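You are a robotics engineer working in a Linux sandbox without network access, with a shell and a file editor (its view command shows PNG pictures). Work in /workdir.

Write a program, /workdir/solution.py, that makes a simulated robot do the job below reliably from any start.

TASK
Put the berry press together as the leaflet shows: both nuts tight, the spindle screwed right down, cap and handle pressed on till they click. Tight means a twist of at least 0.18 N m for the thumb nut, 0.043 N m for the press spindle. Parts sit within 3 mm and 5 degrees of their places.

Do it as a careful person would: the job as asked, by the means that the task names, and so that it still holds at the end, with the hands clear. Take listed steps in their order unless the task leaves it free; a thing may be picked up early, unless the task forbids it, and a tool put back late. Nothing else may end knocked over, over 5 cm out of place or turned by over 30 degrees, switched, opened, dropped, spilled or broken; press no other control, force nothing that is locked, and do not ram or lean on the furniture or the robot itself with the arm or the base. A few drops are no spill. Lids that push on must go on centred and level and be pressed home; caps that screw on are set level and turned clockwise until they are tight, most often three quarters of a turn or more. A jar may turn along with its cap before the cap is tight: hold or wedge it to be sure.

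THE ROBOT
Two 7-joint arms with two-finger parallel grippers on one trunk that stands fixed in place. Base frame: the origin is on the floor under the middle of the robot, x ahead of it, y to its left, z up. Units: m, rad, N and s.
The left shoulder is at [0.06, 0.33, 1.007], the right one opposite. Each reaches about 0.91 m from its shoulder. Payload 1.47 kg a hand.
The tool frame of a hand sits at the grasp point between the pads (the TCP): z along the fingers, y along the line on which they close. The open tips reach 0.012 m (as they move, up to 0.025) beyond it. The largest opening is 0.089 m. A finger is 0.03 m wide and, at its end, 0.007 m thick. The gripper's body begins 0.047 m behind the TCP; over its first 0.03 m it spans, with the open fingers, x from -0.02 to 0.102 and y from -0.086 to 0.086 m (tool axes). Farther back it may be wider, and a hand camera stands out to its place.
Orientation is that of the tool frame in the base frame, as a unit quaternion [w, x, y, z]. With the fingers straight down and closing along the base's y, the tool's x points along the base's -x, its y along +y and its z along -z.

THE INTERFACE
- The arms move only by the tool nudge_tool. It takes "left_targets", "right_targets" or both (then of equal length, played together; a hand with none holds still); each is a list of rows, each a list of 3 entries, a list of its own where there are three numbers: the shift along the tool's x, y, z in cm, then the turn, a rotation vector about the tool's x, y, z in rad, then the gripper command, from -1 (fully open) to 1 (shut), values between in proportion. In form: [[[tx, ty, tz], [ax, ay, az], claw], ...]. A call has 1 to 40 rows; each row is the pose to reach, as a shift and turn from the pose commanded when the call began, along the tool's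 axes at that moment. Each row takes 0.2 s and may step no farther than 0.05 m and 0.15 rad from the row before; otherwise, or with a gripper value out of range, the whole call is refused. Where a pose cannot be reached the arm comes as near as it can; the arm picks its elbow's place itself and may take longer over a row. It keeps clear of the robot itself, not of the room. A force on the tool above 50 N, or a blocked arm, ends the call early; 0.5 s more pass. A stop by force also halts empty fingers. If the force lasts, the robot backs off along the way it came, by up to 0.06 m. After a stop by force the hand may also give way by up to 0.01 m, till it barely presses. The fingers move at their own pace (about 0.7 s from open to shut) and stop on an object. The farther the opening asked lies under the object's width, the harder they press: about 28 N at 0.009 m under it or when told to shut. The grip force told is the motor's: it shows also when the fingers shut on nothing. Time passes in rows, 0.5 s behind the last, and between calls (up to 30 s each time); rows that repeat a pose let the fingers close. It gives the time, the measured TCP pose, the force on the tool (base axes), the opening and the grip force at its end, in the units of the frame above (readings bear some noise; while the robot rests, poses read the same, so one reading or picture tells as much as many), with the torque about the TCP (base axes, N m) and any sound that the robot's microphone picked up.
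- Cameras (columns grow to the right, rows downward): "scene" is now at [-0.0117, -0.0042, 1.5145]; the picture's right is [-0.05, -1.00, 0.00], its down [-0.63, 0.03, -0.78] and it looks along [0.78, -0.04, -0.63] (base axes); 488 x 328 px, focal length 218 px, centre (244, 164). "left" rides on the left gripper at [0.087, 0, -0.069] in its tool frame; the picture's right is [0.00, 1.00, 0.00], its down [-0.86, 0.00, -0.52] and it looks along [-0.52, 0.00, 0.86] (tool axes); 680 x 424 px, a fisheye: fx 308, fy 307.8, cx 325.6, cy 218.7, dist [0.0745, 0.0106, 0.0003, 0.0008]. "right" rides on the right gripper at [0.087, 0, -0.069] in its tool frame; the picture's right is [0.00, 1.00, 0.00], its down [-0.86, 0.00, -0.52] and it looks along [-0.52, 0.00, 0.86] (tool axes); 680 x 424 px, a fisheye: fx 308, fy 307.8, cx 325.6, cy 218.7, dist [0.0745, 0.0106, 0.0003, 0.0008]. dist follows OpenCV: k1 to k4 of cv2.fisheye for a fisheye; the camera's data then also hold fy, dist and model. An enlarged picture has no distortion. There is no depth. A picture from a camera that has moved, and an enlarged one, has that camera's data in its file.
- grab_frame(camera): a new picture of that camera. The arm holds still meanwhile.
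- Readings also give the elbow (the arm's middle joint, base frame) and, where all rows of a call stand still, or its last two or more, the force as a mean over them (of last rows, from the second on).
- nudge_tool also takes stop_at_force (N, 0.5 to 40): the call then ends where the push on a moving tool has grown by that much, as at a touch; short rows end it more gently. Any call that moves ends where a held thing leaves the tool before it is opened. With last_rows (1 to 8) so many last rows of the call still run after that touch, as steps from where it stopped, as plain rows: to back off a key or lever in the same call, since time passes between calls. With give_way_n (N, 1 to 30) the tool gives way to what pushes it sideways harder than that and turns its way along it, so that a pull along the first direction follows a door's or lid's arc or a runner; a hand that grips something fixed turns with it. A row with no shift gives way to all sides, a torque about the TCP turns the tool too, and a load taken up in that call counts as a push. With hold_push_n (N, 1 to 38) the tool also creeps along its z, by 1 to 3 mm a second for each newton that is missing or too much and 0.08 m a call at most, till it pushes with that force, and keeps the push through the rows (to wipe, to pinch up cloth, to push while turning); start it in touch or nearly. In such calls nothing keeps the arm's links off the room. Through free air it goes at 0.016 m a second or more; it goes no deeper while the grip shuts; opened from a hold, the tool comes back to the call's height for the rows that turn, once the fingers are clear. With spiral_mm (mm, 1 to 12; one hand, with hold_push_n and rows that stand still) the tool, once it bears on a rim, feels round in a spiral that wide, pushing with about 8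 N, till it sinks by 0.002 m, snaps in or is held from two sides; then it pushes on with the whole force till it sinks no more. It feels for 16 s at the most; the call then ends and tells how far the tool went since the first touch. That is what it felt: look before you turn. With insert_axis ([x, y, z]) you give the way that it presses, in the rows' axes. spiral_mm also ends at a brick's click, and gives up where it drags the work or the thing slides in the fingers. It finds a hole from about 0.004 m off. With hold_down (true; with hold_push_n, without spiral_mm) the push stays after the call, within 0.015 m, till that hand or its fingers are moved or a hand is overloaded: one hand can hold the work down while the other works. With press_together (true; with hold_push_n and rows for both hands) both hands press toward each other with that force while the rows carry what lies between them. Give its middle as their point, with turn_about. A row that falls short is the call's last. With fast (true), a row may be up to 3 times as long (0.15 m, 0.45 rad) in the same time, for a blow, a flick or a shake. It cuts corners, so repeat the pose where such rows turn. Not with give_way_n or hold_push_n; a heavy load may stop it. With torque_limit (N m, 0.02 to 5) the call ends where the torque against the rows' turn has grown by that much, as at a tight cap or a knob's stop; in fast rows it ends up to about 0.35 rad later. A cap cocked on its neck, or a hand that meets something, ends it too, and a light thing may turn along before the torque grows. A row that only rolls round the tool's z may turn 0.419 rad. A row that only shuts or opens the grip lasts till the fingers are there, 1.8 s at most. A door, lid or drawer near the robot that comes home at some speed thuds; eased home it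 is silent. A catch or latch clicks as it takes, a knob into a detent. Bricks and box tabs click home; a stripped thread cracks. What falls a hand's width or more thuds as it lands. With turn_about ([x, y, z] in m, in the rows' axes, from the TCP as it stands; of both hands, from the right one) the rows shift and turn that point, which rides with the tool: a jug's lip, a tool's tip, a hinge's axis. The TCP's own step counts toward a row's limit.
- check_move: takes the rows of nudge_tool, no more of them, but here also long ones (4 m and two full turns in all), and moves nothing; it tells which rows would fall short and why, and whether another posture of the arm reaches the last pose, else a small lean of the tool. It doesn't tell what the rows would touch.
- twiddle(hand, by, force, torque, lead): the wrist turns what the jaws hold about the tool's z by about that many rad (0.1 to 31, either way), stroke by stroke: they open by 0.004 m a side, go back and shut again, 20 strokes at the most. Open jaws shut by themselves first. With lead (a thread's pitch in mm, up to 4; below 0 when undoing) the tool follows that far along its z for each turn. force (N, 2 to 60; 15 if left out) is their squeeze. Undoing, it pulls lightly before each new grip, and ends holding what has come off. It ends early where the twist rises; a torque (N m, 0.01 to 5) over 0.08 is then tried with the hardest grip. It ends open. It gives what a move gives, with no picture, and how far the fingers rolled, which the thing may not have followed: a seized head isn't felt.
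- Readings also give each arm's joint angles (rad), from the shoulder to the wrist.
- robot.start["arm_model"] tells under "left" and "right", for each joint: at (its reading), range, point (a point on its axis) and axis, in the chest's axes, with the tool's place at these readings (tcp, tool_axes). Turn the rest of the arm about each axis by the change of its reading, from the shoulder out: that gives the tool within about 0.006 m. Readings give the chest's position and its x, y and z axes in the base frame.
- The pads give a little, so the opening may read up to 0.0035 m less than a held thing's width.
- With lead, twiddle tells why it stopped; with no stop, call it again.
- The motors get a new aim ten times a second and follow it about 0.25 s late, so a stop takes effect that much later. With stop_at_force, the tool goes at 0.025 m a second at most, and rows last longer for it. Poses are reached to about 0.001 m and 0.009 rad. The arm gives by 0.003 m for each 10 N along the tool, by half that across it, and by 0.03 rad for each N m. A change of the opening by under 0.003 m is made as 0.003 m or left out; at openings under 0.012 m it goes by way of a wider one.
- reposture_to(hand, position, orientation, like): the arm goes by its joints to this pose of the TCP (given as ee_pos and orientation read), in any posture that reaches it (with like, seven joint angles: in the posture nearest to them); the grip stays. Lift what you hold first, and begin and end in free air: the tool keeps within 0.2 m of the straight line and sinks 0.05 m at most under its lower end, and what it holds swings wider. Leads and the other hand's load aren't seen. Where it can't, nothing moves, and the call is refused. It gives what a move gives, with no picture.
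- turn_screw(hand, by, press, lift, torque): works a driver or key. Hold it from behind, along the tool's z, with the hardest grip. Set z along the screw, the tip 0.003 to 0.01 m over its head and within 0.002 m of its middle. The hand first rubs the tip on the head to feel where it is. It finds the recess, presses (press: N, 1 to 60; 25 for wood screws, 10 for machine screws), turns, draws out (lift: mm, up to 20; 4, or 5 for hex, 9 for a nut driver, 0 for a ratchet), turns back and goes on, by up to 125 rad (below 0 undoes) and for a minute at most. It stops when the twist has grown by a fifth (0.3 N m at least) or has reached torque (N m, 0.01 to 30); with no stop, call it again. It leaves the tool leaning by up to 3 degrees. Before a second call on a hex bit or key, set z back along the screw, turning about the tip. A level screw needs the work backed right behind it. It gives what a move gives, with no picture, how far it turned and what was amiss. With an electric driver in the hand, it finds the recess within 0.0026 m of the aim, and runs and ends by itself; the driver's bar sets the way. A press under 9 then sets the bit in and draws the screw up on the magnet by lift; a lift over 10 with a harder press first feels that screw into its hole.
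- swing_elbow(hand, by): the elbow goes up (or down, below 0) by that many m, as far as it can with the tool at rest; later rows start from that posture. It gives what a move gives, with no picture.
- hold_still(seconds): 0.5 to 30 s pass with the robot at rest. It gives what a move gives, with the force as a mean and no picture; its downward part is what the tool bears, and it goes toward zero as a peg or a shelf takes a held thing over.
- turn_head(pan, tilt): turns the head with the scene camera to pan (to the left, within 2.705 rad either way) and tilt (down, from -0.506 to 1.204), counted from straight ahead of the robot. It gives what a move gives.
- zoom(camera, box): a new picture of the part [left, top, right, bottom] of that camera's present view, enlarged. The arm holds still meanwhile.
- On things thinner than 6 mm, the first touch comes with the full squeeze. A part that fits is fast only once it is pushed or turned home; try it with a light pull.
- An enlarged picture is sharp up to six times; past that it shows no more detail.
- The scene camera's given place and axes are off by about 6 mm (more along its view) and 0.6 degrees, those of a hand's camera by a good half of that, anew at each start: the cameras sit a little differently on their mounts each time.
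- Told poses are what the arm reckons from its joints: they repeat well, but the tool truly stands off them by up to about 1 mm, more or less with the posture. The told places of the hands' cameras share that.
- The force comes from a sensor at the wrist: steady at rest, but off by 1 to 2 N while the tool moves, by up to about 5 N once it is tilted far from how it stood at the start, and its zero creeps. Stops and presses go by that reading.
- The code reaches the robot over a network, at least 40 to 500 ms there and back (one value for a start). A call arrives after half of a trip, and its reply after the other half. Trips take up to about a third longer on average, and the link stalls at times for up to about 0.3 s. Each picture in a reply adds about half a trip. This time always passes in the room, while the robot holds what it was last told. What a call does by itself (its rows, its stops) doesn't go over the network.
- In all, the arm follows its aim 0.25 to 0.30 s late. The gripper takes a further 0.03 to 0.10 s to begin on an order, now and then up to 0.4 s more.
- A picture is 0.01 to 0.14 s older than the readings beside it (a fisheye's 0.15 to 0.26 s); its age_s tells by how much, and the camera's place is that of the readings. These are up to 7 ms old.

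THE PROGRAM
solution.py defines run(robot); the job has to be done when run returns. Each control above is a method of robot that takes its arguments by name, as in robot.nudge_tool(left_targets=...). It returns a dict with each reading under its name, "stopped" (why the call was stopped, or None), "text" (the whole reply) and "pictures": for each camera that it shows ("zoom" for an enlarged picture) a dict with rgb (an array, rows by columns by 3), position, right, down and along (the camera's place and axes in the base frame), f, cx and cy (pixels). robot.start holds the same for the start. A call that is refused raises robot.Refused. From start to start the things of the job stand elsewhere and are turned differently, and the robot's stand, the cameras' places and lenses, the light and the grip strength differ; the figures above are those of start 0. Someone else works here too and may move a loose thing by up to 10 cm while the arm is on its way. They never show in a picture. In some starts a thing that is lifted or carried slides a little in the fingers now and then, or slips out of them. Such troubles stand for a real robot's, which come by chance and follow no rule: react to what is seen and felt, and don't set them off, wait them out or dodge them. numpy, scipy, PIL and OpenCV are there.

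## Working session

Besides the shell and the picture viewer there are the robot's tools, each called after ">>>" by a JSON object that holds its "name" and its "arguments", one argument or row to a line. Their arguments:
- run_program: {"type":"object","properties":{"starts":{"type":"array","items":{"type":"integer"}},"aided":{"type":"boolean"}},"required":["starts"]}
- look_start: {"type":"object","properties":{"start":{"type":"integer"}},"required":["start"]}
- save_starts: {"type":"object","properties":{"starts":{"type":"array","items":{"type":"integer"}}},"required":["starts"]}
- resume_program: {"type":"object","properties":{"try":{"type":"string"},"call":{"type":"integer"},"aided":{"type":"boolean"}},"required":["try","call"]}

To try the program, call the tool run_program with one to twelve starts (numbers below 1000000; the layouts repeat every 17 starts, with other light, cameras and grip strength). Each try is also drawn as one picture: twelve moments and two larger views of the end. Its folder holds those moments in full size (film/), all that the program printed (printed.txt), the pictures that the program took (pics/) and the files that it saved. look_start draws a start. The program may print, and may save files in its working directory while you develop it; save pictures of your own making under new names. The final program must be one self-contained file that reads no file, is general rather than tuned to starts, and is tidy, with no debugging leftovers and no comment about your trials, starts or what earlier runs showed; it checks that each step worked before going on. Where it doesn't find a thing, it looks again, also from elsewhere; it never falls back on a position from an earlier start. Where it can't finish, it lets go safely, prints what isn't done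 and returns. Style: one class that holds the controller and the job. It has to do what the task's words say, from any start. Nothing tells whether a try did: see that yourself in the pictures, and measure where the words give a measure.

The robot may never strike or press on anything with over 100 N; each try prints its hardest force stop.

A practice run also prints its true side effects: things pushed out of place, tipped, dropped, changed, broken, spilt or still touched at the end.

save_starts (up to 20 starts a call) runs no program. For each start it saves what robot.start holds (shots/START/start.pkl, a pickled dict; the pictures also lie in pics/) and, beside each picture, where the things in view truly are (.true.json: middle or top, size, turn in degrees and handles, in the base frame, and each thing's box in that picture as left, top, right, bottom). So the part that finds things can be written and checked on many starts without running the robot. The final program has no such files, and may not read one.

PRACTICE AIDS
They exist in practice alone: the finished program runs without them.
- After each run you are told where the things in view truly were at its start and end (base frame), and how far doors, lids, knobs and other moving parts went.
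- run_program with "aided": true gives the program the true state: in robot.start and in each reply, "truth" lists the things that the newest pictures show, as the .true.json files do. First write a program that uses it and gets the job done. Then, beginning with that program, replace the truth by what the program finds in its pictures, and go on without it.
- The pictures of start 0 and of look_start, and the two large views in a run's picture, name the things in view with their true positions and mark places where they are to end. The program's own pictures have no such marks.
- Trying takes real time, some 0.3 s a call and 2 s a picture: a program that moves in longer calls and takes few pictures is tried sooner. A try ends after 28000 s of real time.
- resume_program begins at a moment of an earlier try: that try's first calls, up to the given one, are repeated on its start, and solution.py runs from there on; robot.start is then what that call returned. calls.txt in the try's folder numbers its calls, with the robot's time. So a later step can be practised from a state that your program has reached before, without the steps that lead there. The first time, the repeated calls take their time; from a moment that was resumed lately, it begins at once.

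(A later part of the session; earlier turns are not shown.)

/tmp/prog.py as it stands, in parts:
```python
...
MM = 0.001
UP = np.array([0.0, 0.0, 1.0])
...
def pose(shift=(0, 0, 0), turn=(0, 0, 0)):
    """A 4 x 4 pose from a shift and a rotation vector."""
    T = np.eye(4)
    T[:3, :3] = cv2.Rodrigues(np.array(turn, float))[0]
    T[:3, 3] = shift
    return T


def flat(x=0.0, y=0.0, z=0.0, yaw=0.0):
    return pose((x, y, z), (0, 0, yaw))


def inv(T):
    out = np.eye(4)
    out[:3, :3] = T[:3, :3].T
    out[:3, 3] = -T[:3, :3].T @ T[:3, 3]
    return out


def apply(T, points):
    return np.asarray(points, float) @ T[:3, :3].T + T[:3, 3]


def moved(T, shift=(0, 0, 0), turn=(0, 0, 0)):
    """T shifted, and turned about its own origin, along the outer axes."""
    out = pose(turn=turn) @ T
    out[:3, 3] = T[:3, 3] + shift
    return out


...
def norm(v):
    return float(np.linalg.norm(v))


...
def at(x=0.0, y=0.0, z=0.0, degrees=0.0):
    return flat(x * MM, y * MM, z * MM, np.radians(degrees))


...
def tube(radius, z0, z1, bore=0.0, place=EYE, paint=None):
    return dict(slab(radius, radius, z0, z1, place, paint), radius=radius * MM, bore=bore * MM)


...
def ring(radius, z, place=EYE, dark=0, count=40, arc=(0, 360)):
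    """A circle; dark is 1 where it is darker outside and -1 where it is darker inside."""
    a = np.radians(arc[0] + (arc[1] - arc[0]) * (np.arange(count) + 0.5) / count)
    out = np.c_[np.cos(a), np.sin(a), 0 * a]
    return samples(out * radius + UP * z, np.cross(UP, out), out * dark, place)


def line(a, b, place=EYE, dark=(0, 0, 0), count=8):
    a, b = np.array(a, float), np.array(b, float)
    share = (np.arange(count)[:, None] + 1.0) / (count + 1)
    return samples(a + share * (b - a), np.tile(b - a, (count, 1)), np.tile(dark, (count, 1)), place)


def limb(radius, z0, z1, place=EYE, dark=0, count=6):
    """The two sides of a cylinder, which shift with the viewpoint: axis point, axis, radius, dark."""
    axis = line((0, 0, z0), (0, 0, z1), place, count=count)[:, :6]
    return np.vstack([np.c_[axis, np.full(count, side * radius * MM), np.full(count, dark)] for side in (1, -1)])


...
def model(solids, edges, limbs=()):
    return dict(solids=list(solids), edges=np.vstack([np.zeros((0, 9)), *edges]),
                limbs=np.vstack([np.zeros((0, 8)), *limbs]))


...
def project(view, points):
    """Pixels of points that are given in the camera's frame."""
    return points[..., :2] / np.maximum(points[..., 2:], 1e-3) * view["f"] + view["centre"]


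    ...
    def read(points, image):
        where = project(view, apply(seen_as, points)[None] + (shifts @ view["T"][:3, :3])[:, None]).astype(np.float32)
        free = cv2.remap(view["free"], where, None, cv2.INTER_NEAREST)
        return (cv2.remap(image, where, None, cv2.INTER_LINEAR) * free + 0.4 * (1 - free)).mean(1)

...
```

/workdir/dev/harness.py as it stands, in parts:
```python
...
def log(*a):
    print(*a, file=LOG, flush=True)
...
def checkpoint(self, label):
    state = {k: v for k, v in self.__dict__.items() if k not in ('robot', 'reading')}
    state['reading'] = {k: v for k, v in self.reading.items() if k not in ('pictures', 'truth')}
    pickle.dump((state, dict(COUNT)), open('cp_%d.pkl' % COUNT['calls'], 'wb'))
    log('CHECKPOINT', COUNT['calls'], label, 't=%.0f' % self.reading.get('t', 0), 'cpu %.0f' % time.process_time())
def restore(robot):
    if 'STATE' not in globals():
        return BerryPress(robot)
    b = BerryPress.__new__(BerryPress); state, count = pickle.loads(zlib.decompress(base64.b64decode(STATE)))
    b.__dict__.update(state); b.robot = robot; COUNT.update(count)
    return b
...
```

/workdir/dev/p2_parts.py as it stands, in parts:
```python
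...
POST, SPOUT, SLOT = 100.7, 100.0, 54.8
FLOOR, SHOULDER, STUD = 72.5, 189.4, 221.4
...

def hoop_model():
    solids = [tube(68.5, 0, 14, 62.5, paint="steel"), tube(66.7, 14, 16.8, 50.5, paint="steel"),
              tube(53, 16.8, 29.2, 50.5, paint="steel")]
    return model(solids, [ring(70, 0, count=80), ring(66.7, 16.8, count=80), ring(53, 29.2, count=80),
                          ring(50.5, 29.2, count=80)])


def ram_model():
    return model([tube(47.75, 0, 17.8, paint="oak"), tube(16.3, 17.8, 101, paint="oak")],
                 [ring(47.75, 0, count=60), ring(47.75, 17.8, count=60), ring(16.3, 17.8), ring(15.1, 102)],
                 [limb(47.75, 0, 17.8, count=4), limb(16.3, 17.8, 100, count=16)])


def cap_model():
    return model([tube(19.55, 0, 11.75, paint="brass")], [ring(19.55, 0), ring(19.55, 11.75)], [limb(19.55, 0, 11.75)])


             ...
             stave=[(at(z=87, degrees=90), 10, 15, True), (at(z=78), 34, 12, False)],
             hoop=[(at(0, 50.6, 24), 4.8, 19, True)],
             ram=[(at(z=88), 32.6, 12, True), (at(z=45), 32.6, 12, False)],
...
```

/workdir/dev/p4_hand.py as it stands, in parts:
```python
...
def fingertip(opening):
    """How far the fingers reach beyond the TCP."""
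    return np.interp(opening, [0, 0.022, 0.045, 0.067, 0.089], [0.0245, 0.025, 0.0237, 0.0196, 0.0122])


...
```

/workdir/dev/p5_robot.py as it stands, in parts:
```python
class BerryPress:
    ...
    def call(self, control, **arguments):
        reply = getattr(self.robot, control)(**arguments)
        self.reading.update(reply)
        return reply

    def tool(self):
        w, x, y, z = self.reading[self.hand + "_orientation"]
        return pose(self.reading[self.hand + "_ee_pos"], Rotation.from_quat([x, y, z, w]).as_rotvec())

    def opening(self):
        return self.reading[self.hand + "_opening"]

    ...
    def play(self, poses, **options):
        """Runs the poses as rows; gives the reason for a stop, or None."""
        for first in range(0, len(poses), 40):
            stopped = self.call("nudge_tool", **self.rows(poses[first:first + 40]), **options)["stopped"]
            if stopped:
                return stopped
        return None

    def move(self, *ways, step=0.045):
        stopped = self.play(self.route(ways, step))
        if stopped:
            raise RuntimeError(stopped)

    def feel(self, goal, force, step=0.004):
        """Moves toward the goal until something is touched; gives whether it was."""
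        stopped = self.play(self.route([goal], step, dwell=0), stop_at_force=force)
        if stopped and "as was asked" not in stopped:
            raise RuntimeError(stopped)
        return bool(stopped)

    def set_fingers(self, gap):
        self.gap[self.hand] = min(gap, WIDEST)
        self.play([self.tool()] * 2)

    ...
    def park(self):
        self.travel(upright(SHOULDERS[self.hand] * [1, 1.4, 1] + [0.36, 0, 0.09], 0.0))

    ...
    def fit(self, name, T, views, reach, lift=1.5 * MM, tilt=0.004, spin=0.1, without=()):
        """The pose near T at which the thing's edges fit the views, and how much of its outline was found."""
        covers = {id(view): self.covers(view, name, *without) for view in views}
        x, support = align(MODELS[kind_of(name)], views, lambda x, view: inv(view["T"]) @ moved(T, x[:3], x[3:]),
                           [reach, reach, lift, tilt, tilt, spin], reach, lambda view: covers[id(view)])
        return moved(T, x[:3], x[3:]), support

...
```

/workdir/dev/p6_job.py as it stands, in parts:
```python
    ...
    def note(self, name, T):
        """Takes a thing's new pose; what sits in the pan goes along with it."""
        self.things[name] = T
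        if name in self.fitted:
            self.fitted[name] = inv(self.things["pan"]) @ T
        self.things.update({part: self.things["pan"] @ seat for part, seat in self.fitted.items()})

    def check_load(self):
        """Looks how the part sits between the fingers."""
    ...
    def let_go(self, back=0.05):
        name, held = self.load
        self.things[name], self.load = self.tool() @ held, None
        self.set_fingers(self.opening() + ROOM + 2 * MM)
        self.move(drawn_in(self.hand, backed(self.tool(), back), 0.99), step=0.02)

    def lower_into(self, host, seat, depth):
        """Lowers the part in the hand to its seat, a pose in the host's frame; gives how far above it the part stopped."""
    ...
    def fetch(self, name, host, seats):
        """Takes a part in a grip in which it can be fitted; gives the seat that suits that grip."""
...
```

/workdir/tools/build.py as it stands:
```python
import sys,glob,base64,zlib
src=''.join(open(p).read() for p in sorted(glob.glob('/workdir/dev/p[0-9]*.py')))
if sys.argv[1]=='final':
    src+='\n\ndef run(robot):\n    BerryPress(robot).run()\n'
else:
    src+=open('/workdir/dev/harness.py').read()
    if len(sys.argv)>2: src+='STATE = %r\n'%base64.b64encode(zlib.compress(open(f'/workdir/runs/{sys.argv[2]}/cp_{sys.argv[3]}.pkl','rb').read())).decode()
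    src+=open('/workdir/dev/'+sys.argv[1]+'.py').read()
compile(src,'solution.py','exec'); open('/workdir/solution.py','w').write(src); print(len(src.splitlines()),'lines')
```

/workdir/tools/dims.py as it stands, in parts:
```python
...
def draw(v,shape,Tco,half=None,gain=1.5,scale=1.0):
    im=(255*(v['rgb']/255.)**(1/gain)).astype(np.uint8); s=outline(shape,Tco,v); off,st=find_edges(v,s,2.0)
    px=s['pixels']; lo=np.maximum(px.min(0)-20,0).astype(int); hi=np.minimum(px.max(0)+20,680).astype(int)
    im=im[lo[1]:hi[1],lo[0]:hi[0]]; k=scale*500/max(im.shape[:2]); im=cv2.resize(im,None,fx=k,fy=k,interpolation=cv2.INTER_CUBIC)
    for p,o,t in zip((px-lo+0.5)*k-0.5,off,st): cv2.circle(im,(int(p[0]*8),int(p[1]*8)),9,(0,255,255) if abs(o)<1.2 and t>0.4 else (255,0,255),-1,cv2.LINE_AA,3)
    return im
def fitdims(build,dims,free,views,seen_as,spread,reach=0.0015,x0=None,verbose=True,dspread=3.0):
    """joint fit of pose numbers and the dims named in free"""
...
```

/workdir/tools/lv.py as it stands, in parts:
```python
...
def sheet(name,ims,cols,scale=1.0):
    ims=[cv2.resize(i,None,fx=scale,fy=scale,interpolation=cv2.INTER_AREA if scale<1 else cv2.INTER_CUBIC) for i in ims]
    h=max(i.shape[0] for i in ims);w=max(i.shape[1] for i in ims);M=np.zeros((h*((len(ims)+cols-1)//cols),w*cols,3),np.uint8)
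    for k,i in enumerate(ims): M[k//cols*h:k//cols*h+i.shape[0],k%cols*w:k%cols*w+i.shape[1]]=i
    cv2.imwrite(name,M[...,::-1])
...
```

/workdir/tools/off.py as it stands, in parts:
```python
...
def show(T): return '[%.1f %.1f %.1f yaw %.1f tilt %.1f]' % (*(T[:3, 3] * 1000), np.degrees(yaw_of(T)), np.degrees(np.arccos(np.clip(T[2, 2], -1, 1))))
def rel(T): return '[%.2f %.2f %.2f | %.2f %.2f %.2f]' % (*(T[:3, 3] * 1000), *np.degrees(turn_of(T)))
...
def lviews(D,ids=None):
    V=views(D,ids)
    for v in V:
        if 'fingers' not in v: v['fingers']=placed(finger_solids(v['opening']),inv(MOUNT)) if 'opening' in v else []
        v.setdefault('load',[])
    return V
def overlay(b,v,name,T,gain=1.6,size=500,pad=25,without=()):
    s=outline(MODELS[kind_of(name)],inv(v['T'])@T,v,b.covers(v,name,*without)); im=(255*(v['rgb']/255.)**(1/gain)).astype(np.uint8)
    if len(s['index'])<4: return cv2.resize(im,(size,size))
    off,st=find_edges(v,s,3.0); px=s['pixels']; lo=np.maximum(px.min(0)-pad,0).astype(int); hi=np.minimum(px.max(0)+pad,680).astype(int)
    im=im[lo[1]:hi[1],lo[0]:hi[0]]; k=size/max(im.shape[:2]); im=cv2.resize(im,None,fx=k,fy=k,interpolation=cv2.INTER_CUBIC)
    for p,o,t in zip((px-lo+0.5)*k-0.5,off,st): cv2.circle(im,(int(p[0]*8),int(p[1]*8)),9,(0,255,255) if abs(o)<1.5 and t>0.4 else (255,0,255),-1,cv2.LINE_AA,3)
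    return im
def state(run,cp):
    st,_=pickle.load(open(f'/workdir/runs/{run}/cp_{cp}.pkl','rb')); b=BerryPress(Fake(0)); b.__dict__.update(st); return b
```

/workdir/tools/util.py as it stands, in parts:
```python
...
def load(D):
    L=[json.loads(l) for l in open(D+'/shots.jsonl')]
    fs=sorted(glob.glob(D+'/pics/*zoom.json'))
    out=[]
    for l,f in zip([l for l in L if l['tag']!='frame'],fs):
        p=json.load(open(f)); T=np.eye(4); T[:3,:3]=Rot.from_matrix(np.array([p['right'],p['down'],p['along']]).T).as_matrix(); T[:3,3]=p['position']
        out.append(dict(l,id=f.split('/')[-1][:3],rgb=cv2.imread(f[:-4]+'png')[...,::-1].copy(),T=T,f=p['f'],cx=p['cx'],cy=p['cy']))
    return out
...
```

View /workdir/v/a.png

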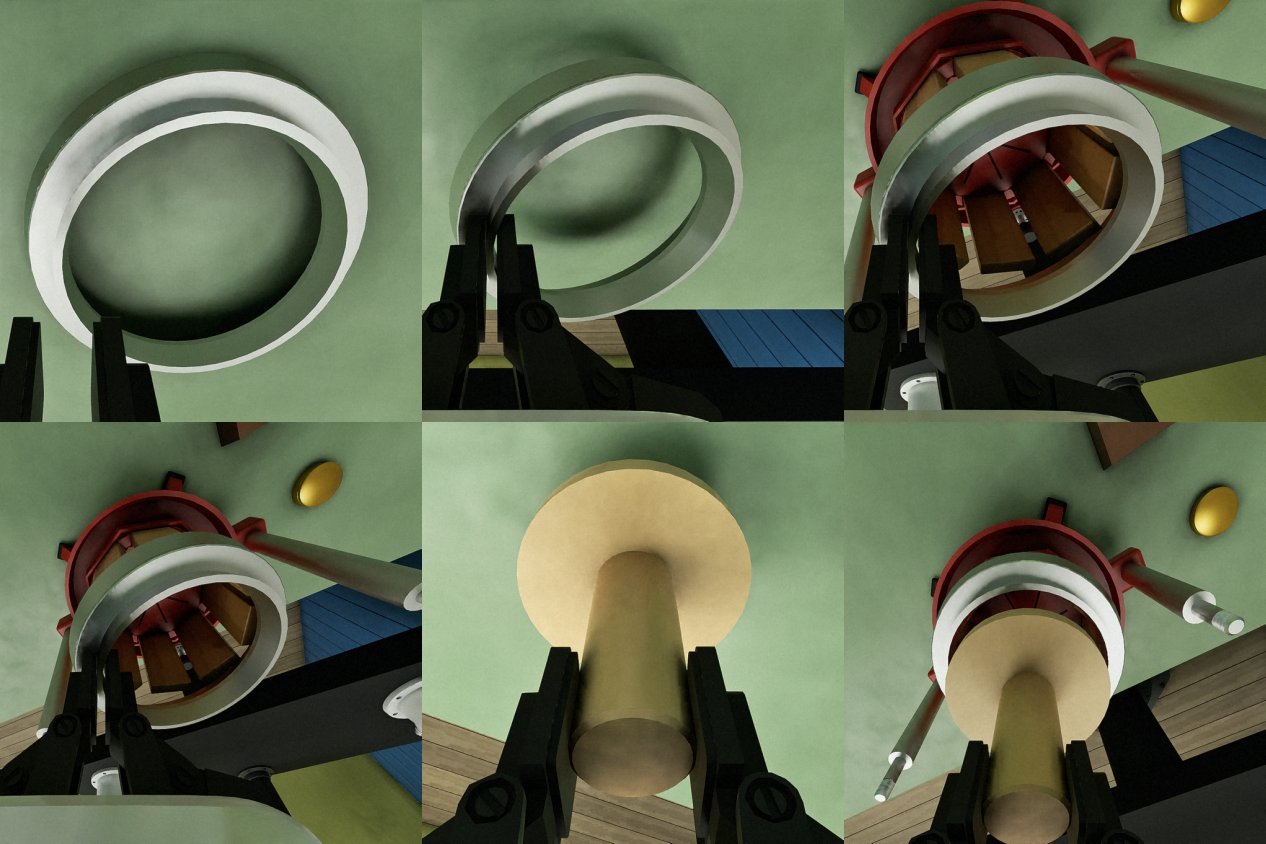

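```bash
cd /workdir; cat > tools/t4.py <<'EOF'
from off import *
b=state('016_start0',209); V={v['id']:v for v in lviews('runs/016_start0',[54,55,56,58,59,60])}; ims=[]
b.things={}
for i,name,held in (54,'hoop',None),(55,'hoop',pose((0,.0506,.0435),(np.pi,0,0))),(56,'hoop',pose((0,.0506,.0435),(np.pi,0,0))),(58,'ram',None),(59,'ram',pose((0,0,.1),(np.pi,0,0))),(60,'ram',pose((0,0,.1),(np.pi,0,0))):
    v=V[i]; v['load']=[]
    T0=T=v['tool']@held if held is not None else (flat(.5275,.3236,.7395) if name=='hoop' else flat(.579,.571,.7395))
    for r in 8*MM,4*MM,1.5*MM: T,s=b.fit(name,T,[v],r,lift=0.004,tilt=0.06,spin=0.001)
    print(i,name,show(T),rel(inv(T0)@T),'%.2f'%s); ims.append(overlay(b,v,name,T,size=420))
sheet('v/a.png',ims,3)
EOF
python3 tools/t4.py
```

```text
54 hoop [527.4 323.5 739.4 yaw 0.0 tilt 0.2] [-0.06 -0.06 -0.06 | -0.01 0.17 0.00] 0.64
55 hoop [529.0 324.0 771.2 yaw 0.4 tilt 7.4] [1.01 1.10 -7.96 | 6.99 2.36 0.08] 0.50
56 hoop [541.1 33.6 897.4 yaw -29.6 tilt 4.1] [1.85 1.25 -1.51 | 3.71 2.12 0.03] 0.33
58 ram [578.8 571.1 738.1 yaw -0.0 tilt 0.1] [-0.23 0.10 -1.43 | 0.04 -0.10 -0.00] 0.70
59 ram [579.9 572.0 778.5 yaw 30.2 tilt 0.6] [0.96 0.06 -0.48 | 0.11 -0.40 0.00] 0.67
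60 ram [540.3 31.8 914.2 yaw -29.8 tilt 0.4] [1.19 0.12 -0.50 | 0.14 -0.53 0.00] 0.70
```

View /workdir/v/a.png

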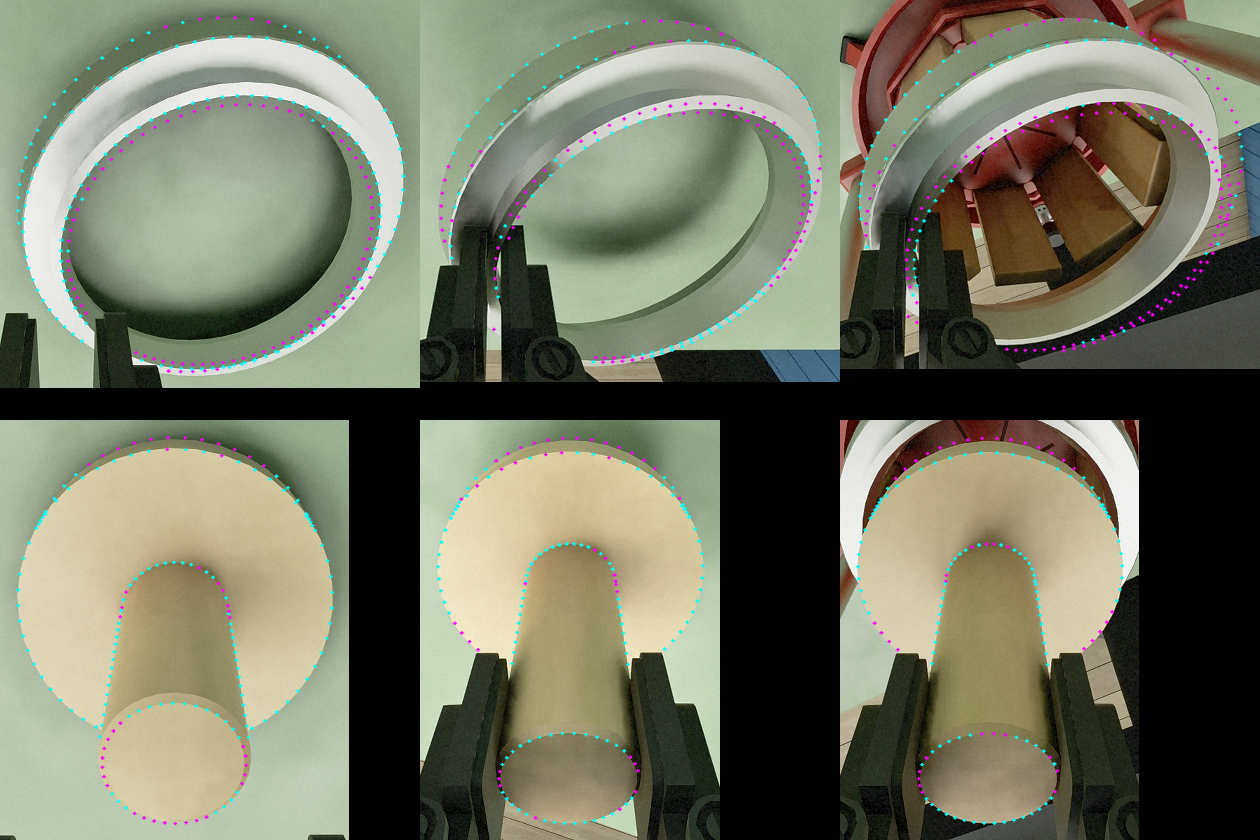

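```bash
cd /workdir; cat tools/dims.py; cat > tools/t4.py <<'EOF'
from off import *
from scipy.optimize import least_squares
b=state('016_start0',209); V={v['id']:v for v in lviews('runs/016_start0',[54,55,56,58,59,60])}; b.things={}
# unwrap the picture on rings: show radial profile for assumed heights
v=V[54]; T=flat(.5275,.3236,.7397); ims=[]
for z in 0,17,29:
    a=np.radians(np.arange(0,360,0.3)); r=np.arange(44,76,0.125)
    P=np.stack([np.outer(r,np.cos(a)),np.outer(r,np.sin(a)),np.full((len(r),len(a)),z)],-1)*MM
    px=project(v,apply(inv(v['T'])@T,P.reshape(-1,3))).reshape(len(r),len(a),2).astype(np.float32)
    im=cv2.remap(v['rgb'],px,None,cv2.INTER_CUBIC)
    for k in range(45,76,5): cv2.line(im,(0,(k-44)*8),(1200,(k-44)*8),(255,0,0)); cv2.putText(im,str(k),(2,(k-44)*8-2),0,0.4,(255,255,0))
    ims.append(im)
print(apply(inv(T),v['T'][:3,3])); sheet('v/a.png',ims,1)
EOF
python3 tools/t4.py
```

```text
import sys; sys.path.insert(0,'tools'); sys.path.insert(0,'dev')
from util import *
from p1_geom import *
def mk(v):
    v['soft']=cv2.GaussianBlur(v['rgb'].astype(np.float32),(0,0),0.8); v['centre']=np.array([v['cx'],v['cy']])-0.5; return v
def draw(v,shape,Tco,half=None,gain=1.5,scale=1.0):
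    im=(255*(v['rgb']/255.)**(1/gain)).astype(np.uint8); s=outline(shape,Tco,v); off,st=find_edges(v,s,2.0)
    px=s['pixels']; lo=np.maximum(px.min(0)-20,0).astype(int); hi=np.minimum(px.max(0)+20,680).astype(int)
    im=im[lo[1]:hi[1],lo[0]:hi[0]]; k=scale*500/max(im.shape[:2]); im=cv2.resize(im,None,fx=k,fy=k,interpolation=cv2.INTER_CUBIC)
    for p,o,t in zip((px-lo+0.5)*k-0.5,off,st): cv2.circle(im,(int(p[0]*8),int(p[1]*8)),9,(0,255,255) if abs(o)<1.2 and t>0.4 else (255,0,255),-1,cv2.LINE_AA,3)
    return im
def fitdims(build,dims,free,views,seen_as,spread,reach=0.0015,x0=None,verbose=True,dspread=3.0):
    """joint fit of pose numbers and the dims named in free"""
    n=len(spread); x=np.r_[np.zeros(n) if x0 is None else x0,np.zeros(len(free))]; sp=np.r_[spread,np.full(len(free),dspread)]
    def shp(x): return build({**dims,**{k:dims[k]+x[n+i] for i,k in enumerate(free)}})
    for share in (1,1,1,.7,.7,.5,.4,.3,.2,.1,.1,.1):
        N=np.diag(sp**-2.); g=-x*sp**-2.; steps=np.diag(np.r_[np.full(n,1e-5),np.full(len(free),1e-2)]); S=[shp(x+s) if i>=n else None for i,s in enumerate(steps)]; s0=shp(x); rep=[]
        for v in views:
            T=seen_as(x[:n],v); seen=outline(s0,T,v)
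            if len(seen['index'])<4: continue
            sc=np.median(seen['scale']); w=max(1.5,reach*share*sc); off,st=find_edges(v,seen,w); J=[]
            for i,s in enumerate(steps):
                if i<n: P=apply(seen_as((x+s)[:n],v),seen['points'])
                else: P=apply(T,all_edges(S[i],inv(T)[:3,3])[seen['index'],:3])
                J.append(((project(v,P)-seen['pixels'])*seen['normals']).sum(1)/s[i])
            J=np.array(J).T; W=st/(1+(off/(.5*w))**2)/w**2; N+=J.T@(J*W[:,None]); g+=J.T@(off*W)
            rep.append((v['id'],round(float((st*(abs(off)<1.5)).mean()),2),round(float(np.sqrt((W*off**2).sum()/W.sum())),2)))
        x=x+np.linalg.solve(N,g)
    sd=np.sqrt(np.diag(np.linalg.inv(N)))
    d={**dims,**{k:round(float(dims[k]+x[n+i]),2) for i,k in enumerate(free)}}
    if verbose: print(rep); print({k:(d[k],round(float(sd[n+i]),2)) for i,k in enumerate(free)})
    return x[:n],d
[0.0888 0.0493 0.1721]
```

View /workdir/v/a.png

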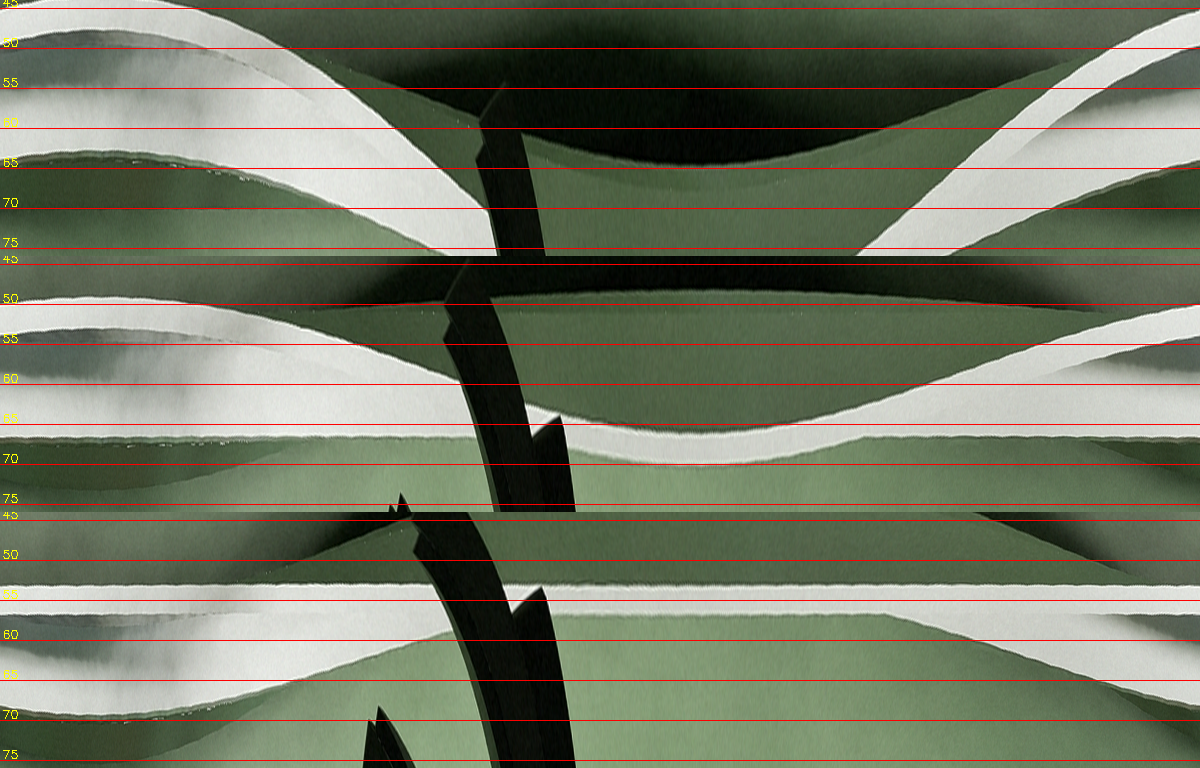

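```bash
cd /workdir; cat > tools/t4.py <<'EOF'
from off import *
import dims
b=state('016_start0',209); V={v['id']:v for v in lviews('runs/016_start0',[58,59,60])}; b.things={}
def build(d):
    return model([tube(d['R'], 0, d['h'], paint="oak"), tube(d['r'], d['h'], d['H']-1, paint="oak")],
                 [ring(d['R0'], d['z0'], count=60), ring(d['R'], d['h'], count=60), ring(d['r'], d['h']), ring(d['rt'], d['H']), ring(d['r'], d['Hc'])],
                 [limb(d['R'], 2, d['h'], count=4), limb(d['r'], d['h'], 98, count=16)])
D=dict(R=47.75,R0=47.75,z0=0,h=17.8,r=16.3,rt=15.1,H=102,Hc=98)
held=pose((0,0,.1),(np.pi,0,0))
def seen(x,v):
    if v['id']==58: return inv(v['T'])@flat(.579+x[0],.571+x[1],.7397)
    return inv(v['T'])@v['tool']@moved(held,x[2:5],(x[5],x[6],0))
x,d=dims.fitdims(build,D,['R','z0','h','r','rt','H','Hc'],list(V.values()),seen,[.003]*5+[.01]*2,reach=.002)
print(x*1000); sheet('v/a.png',[dims.draw(v,build(d),seen(x,v)) for v in V.values()],3)
EOF
python3 tools/t4.py
```

```text
[(58, 0.84, 0.37), (59, 0.8, 0.35), (60, 0.82, 0.33)]
{'R': (47.86, 0.1), 'z0': (1.36, 1.04), 'h': (15.87, 0.45), 'r': (16.14, 0.04), 'rt': (14.75, 0.05), 'H': (100.16, 0.28), 'Hc': (98.38, 0.29)}
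[-0.2213  0.0857  1.058  -0.1088 -1.9035  2.0596  0.5135]
```

View /workdir/v/a.png

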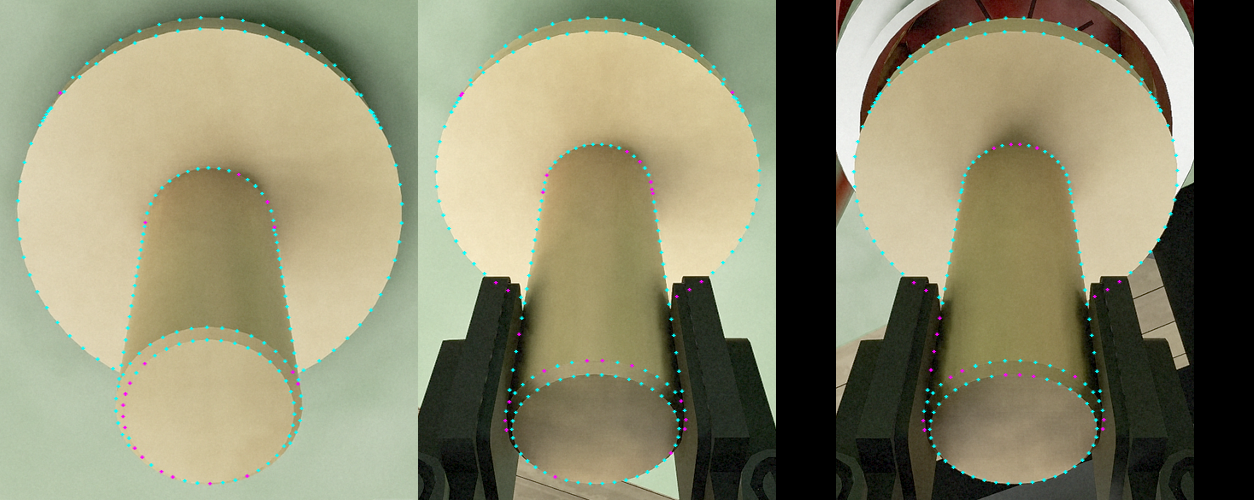

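```bash
cd /workdir; python3 - <<'EOF'
import json,glob
seen={}
for f in glob.glob('shots/*/pics/*.true.json'):
    for t in json.load(open(f))['things']: seen.setdefault(t['name'],set()).add((tuple(t['size']),tuple(t['foot_top_z'])))
for k,v in seen.items(): print(k,sorted(v)[:3])
p='/workdir/dev/p2_parts.py'; s=open(p).read()
old=s[s.index("def hoop_model"):s.index("def cap_model")]
new='''def hoop_model():
    solids = [tube(68.5, 0, 14, 62.5, paint="steel"), tube(66.6, 14, 17, 50.8, paint="steel"),
              tube(55.5, 17, 23, 51.3, paint="steel"), tube(56.6, 23, 29, 52.6, paint="steel")]
    return model(solids, [ring(70.1, 0, count=50), ring(66.6, 17, count=80), ring(56.8, 29, count=80), ring(53, 29, count=80)])


def ram_model():
    return model([tube(47.9, 0, 16.5, paint="oak"), tube(16.2, 16.5, 99.5, paint="oak")],
                 [ring(47.9, 1.5, count=60), ring(47.9, 16.5, count=60), ring(16.2, 16.5), ring(16.2, 99.2), ring(14.8, 101)],
                 [limb(47.9, 2, 16.5, count=4), limb(16.2, 16.5, 99, count=16)])


'''
s=s.replace(old,new).replace("hoop=[(at(0, 50.6, 24), 4.8, 19, True)]","hoop=[(at(0, 53.2, 26) @ pose(turn=(-0.18, 0, 0)), 5.6, 19, True)]")
open(p,'w').write(s)
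EOF
cat > dev/e10.py <<'EOF'
def put(b, name, host, seats, depth, go=True):
    seat = b.fetch(name, host, seats)
    b.check_load()
    rise = b.lower_into(host, seat, depth); print(name, 'rise %.1f' % (rise * 1000))
    b.fitted[name] = inv(b.things['pan']) @ b.things[host] @ seat @ at(z=rise / MM)
    if go: b.let_go()
    checkpoint(b, name)
def press(b, name, top):
    T = b.tool(); P = b.things[name] @ at(z=top)
    b.set_fingers(0); T[:3, 3] = P[:3, 3] + UP * fingertip(0)
    b.move(moved(T, UP * 0.004), step=0.01); b.feel(moved(T, -UP * 0.01), 3, step=0.002); z = b.tool()[2, 3]
    for f in 10, 20, 30, 38:
        b.play([b.tool()] * 5, hold_push_n=f); log('TEXT', b.reading['text'][-300:]); print(name, f, 'sank %.1f' % ((z - b.tool()[2, 3]) * 1000), b.reading[b.hand + '_ft_force'])
    b.move(moved(T, UP * 0.01), step=0.005); b.feel(moved(T, -UP * 0.02), 3, step=0.002); print(name, 'top now %.1f' % ((b.tool()[2, 3] - fingertip(0) - b.things['pan'][2, 3]) * 1000), 'was %.1f' % ((z - fingertip(0) - b.things['pan'][2, 3]) * 1000))
    b.note(name, moved(b.things[name], UP * (b.tool()[2, 3] - z))); b.move(moved(T, UP * 0.03)); checkpoint(b, 'pressed')
def run(robot):
    b = restore(robot)
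    try:
        b.verbose = True
        if 'cap' not in b.fitted:
            b.note('ram', b.things['ram'] @ at(z=2))
            put(b, 'cap', 'ram', [at(z=101 - 8)], 0.008); press(b, 'cap', 12.5)
        if 'yoke' not in b.fitted: put(b, 'yoke', 'pan', [at(z=SHOULDER)], 0.033)
        for name in 'nut 1', 'nut 2':
            if name not in b.fitted:
                seats = [at(s * POST, 0, SHOULDER + 19.5) for s in (1, -1)]
                put(b, name, 'pan', [s for s in seats if all(norm((s - f)[:2, 3]) > 0.01 for n, f in b.fitted.items())], 0.013, False)
                for k in range(4):
                    r = b.call('twiddle', hand=b.hand, by=25, lead=1.25, force=15, torque=0.25); log('TEXT', r['text'][:600]); print(r['text'][:400])
                    if r['stopped']: break
                b.gap[b.hand] = b.opening(); b.let_go(); checkpoint(b, 'screwed')
        b.park()
    except Exception:
        traceback.print_exc(); log(traceback.format_exc())
EOF
python3 - <<'EOF'
p='/workdir/dev/p6_job.py'; s=open(p).read()
s=s.replace('''        self.things.update({part: self.things["pan"] @ seat for part, seat in self.fitted.items()})''','''        self.things.update({part: self.things["pan"] @ seat for part, seat in self.fitted.items() if part in self.things})''')
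open(p,'w').write(s)
EOF
python3 tools/build.py e10 016_start0 240
```

```text
press pan [((0.228, 0.205, 0.222), (0.74, 0.962))]
spout sieve [((0.022, 0.022, 0.041), (0.74, 0.781))]
oak stave [((0.034, 0.01, 0.095), (0.746, 0.841))]
basket hoop [((0.14, 0.14, 0.029), (0.74, 0.769))]
press ram [((0.095, 0.095, 0.102), (0.74, 0.842))]
press yoke [((0.228, 0.04, 0.026), (0.74, 0.766))]
thrust cap [((0.039, 0.039, 0.013), (0.74, 0.753))]
thumb nut [((0.03, 0.03, 0.017), (0.74, 0.757))]
1422 lines
```

>>> {"name": "resume_program", "arguments": {
  "try": "016_start0",
  "call": 240
}}

```text
start 0: the program ran to its end; ended at 1126 s after 101 calls; force stops 0; side effects: none; picture: runs/017_start0/film.png
truly, at the start (base frame, m): press pan middle [0.664, 0.081, 0.851], turned -89.0 degrees; spout sieve middle [0.461, 0.048, 0.76], turned -172.0 degrees; oak stave middle [0.665, 0.437, 0.793], turned -84.0 degrees; oak stave middle [0.671, 0.386, 0.793], turned -84.0 degrees; oak stave middle [0.677, 0.334, 0.793], turned -84.0 degrees; oak stave middle [0.682, 0.282, 0.793], turned -84.0 degrees; oak stave middle [0.725, 0.444, 0.793], turned -84.0 degrees; oak stave middle [0.731, 0.392, 0.793], turned -84.0 degrees; oak stave middle [0.736, 0.341, 0.793], turned -84.0 degrees; oak stave middle [0.742, 0.289, 0.793], turned -84.0 degrees; basket hoop middle [0.527, 0.323, 0.754], turned 83.0 degrees; press ram middle [0.58, 0.571, 0.791], turned 131.0 degrees; press yoke middle [0.785, -0.21, 0.753], turned 178.0 degrees; thrust cap middle [0.534, -0.166, 0.746], turned -107.0 degrees; thumb nut middle [0.617, -0.248, 0.748], turned -50.0 degrees; thumb nut middle [0.8, -0.286, 0.748], turned 149.0 degrees
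truly, at the end (base frame, m): press pan middle [0.526, 0.032, 0.851], turned -90.0 degrees; spout sieve middle [0.44, 0.032, 0.804], turned -144.0 degrees; oak stave middle [0.518, 0.082, 0.839], turned -157.0 degrees; oak stave middle [0.591, 0.053, 0.839], turned -67.0 degrees; oak stave middle [0.519, -0.019, 0.839], turned -22.0 degrees; oak stave middle [0.56, 0.083, 0.839], turned -22.0 degrees; oak stave middle [0.489, 0.011, 0.839], turned -67.0 degrees; oak stave middle [0.591, 0.011, 0.839], turned 68.0 degrees; oak stave middle [0.488, 0.053, 0.839], turned -112.0 degrees; oak stave middle [0.561, -0.019, 0.839], turned 23.0 degrees; basket hoop middle [0.54, 0.032, 0.887], turned 54.0 degrees; press ram middle [0.542, 0.03, 0.863], turned 72.0 degrees; press yoke middle [0.54, 0.033, 0.943], turned -90.0 degrees; thrust cap middle [0.542, 0.03, 0.912], turned -91.0 degrees; thumb nut middle [0.54, -0.068, 0.958], turned -35.0 degrees; thumb nut middle [0.539, 0.132, 0.958], turned -18.0 degrees
6 [-11.8, 8.8, 39.6]
cap top now 178.0 was 179.3
yoke rise 2.1
nut 1 rise 8.4
t: 786.8
left_ee_pos: [0.421, 0.4624, 1.0969]
left_orientation: [0.001, 1.0, -0.002, 0.002]
left_ft_force: [0.0, 0.6, -0.1]
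left_mean force: [0.04, 0.53, -0.05]
left_torque: [-0.1, 0.01, 0.0]
left_opening: 0.0
left_grip_force: 20.5
left_joint angles: [0.206, -0.358, -0.45, 1.986, -0.152, 1.478, -0.209]
left_elbow: [0.0078, 0.3638, 1.2981]
right_ee_pos: [0.541, -0.0695, 0.9828]
right_orientation: [
t: 848.7
left_ee_pos: [0.421, 0.4624, 1.0968]
left_orientation: [0.001, 1.0, -0.002, 0.002]
left_ft_force: [0.4, 0.5, -0.5]
left_mean force: [0.36, 0.6, -0.32]
left_torque: [-0.1, 0.06, 0.0]
left_opening: 0.0
left_grip_force: 21.0
left_joint angles: [0.204, -0.358, -0.45, 1.986, -0.152, 1.478, -0.209]
left_elbow: [0.0078, 0.3638, 1.2981]
right_ee_pos: [0.5412, -0.0691, 0.9811]
right_orientation: [
t: 883.2
left_ee_pos: [0.421, 0.4624, 1.0969]
left_orientation: [0.001, 1.0, -0.002, 0.002]
left_ft_force: [0.3, 1.0, -0.6]
left_mean force: [0.36, 0.79, -0.5]
left_torque: [-0.15, 0.06, -0.01]
left_opening: 0.0
left_grip_force: 20.2
left_joint angles: [0.204, -0.358, -0.45, 1.986, -0.152, 1.478, -0.209]
left_elbow: [0.0078, 0.3638, 1.2981]
right_ee_pos: [0.5405, -0.0693, 0.9803]
right_orientation
nut 2 rise 12.1
t: 1009.6
left_ee_pos: [0.5394, 0.1322, 0.9857]
left_orientation: [-0.002, -0.004, 1.0, -0.004]
left_ft_force: [0.4, 0.4, -0.4]
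left_mean force: [0.32, 0.41, -0.22]
left_torque: [-0.07, 0.06, -0.01]
left_opening: 0.0449
left_grip_force: 0.0
left_joint angles: [0.099, 0.159, 0.309, 1.803, -0.042, 1.189, -2.712]
left_elbow: [0.1531, 0.305, 1.2878]
right_ee_pos: [0.4202, -0.4614, 1.0977]
right_orient
t: 1073.4
left_ee_pos: [0.5394, 0.1321, 0.9837]
left_orientation: [-0.003, -0.004, 1.0, -0.001]
left_ft_force: [0.4, 0.4, -0.3]
left_mean force: [0.29, 0.38, -0.34]
left_torque: [-0.08, 0.07, 0.01]
left_opening: 0.0449
left_grip_force: 0.1
left_joint angles: [0.056, 0.166, 0.361, 1.801, -0.059, 1.19, -2.702]
left_elbow: [0.1558, 0.3059, 1.288]
right_ee_pos: [0.4202, -0.4614, 1.0977]
right_orientat
t: 1119.0
left_ee_pos: [0.5397, 0.1323, 0.9825]
left_orientation: [0.003, 0.959, -0.282, -0.001]
left_ft_force: [0.2, 0.5, -0.4]
left_mean force: [0.37, 0.42, -0.27]
left_torque: [-0.09, 0.05, 0.01]
left_opening: 0.0452
left_grip_force: 0.0
left_joint angles: [0.206, 0.157, 0.195, 1.806, -0.024, 1.182, -0.164]
left_elbow: [0.1532, 0.3, 1.288]
right_ee_pos: [0.4202, -0.4614, 1.0977]
right_orientati
```

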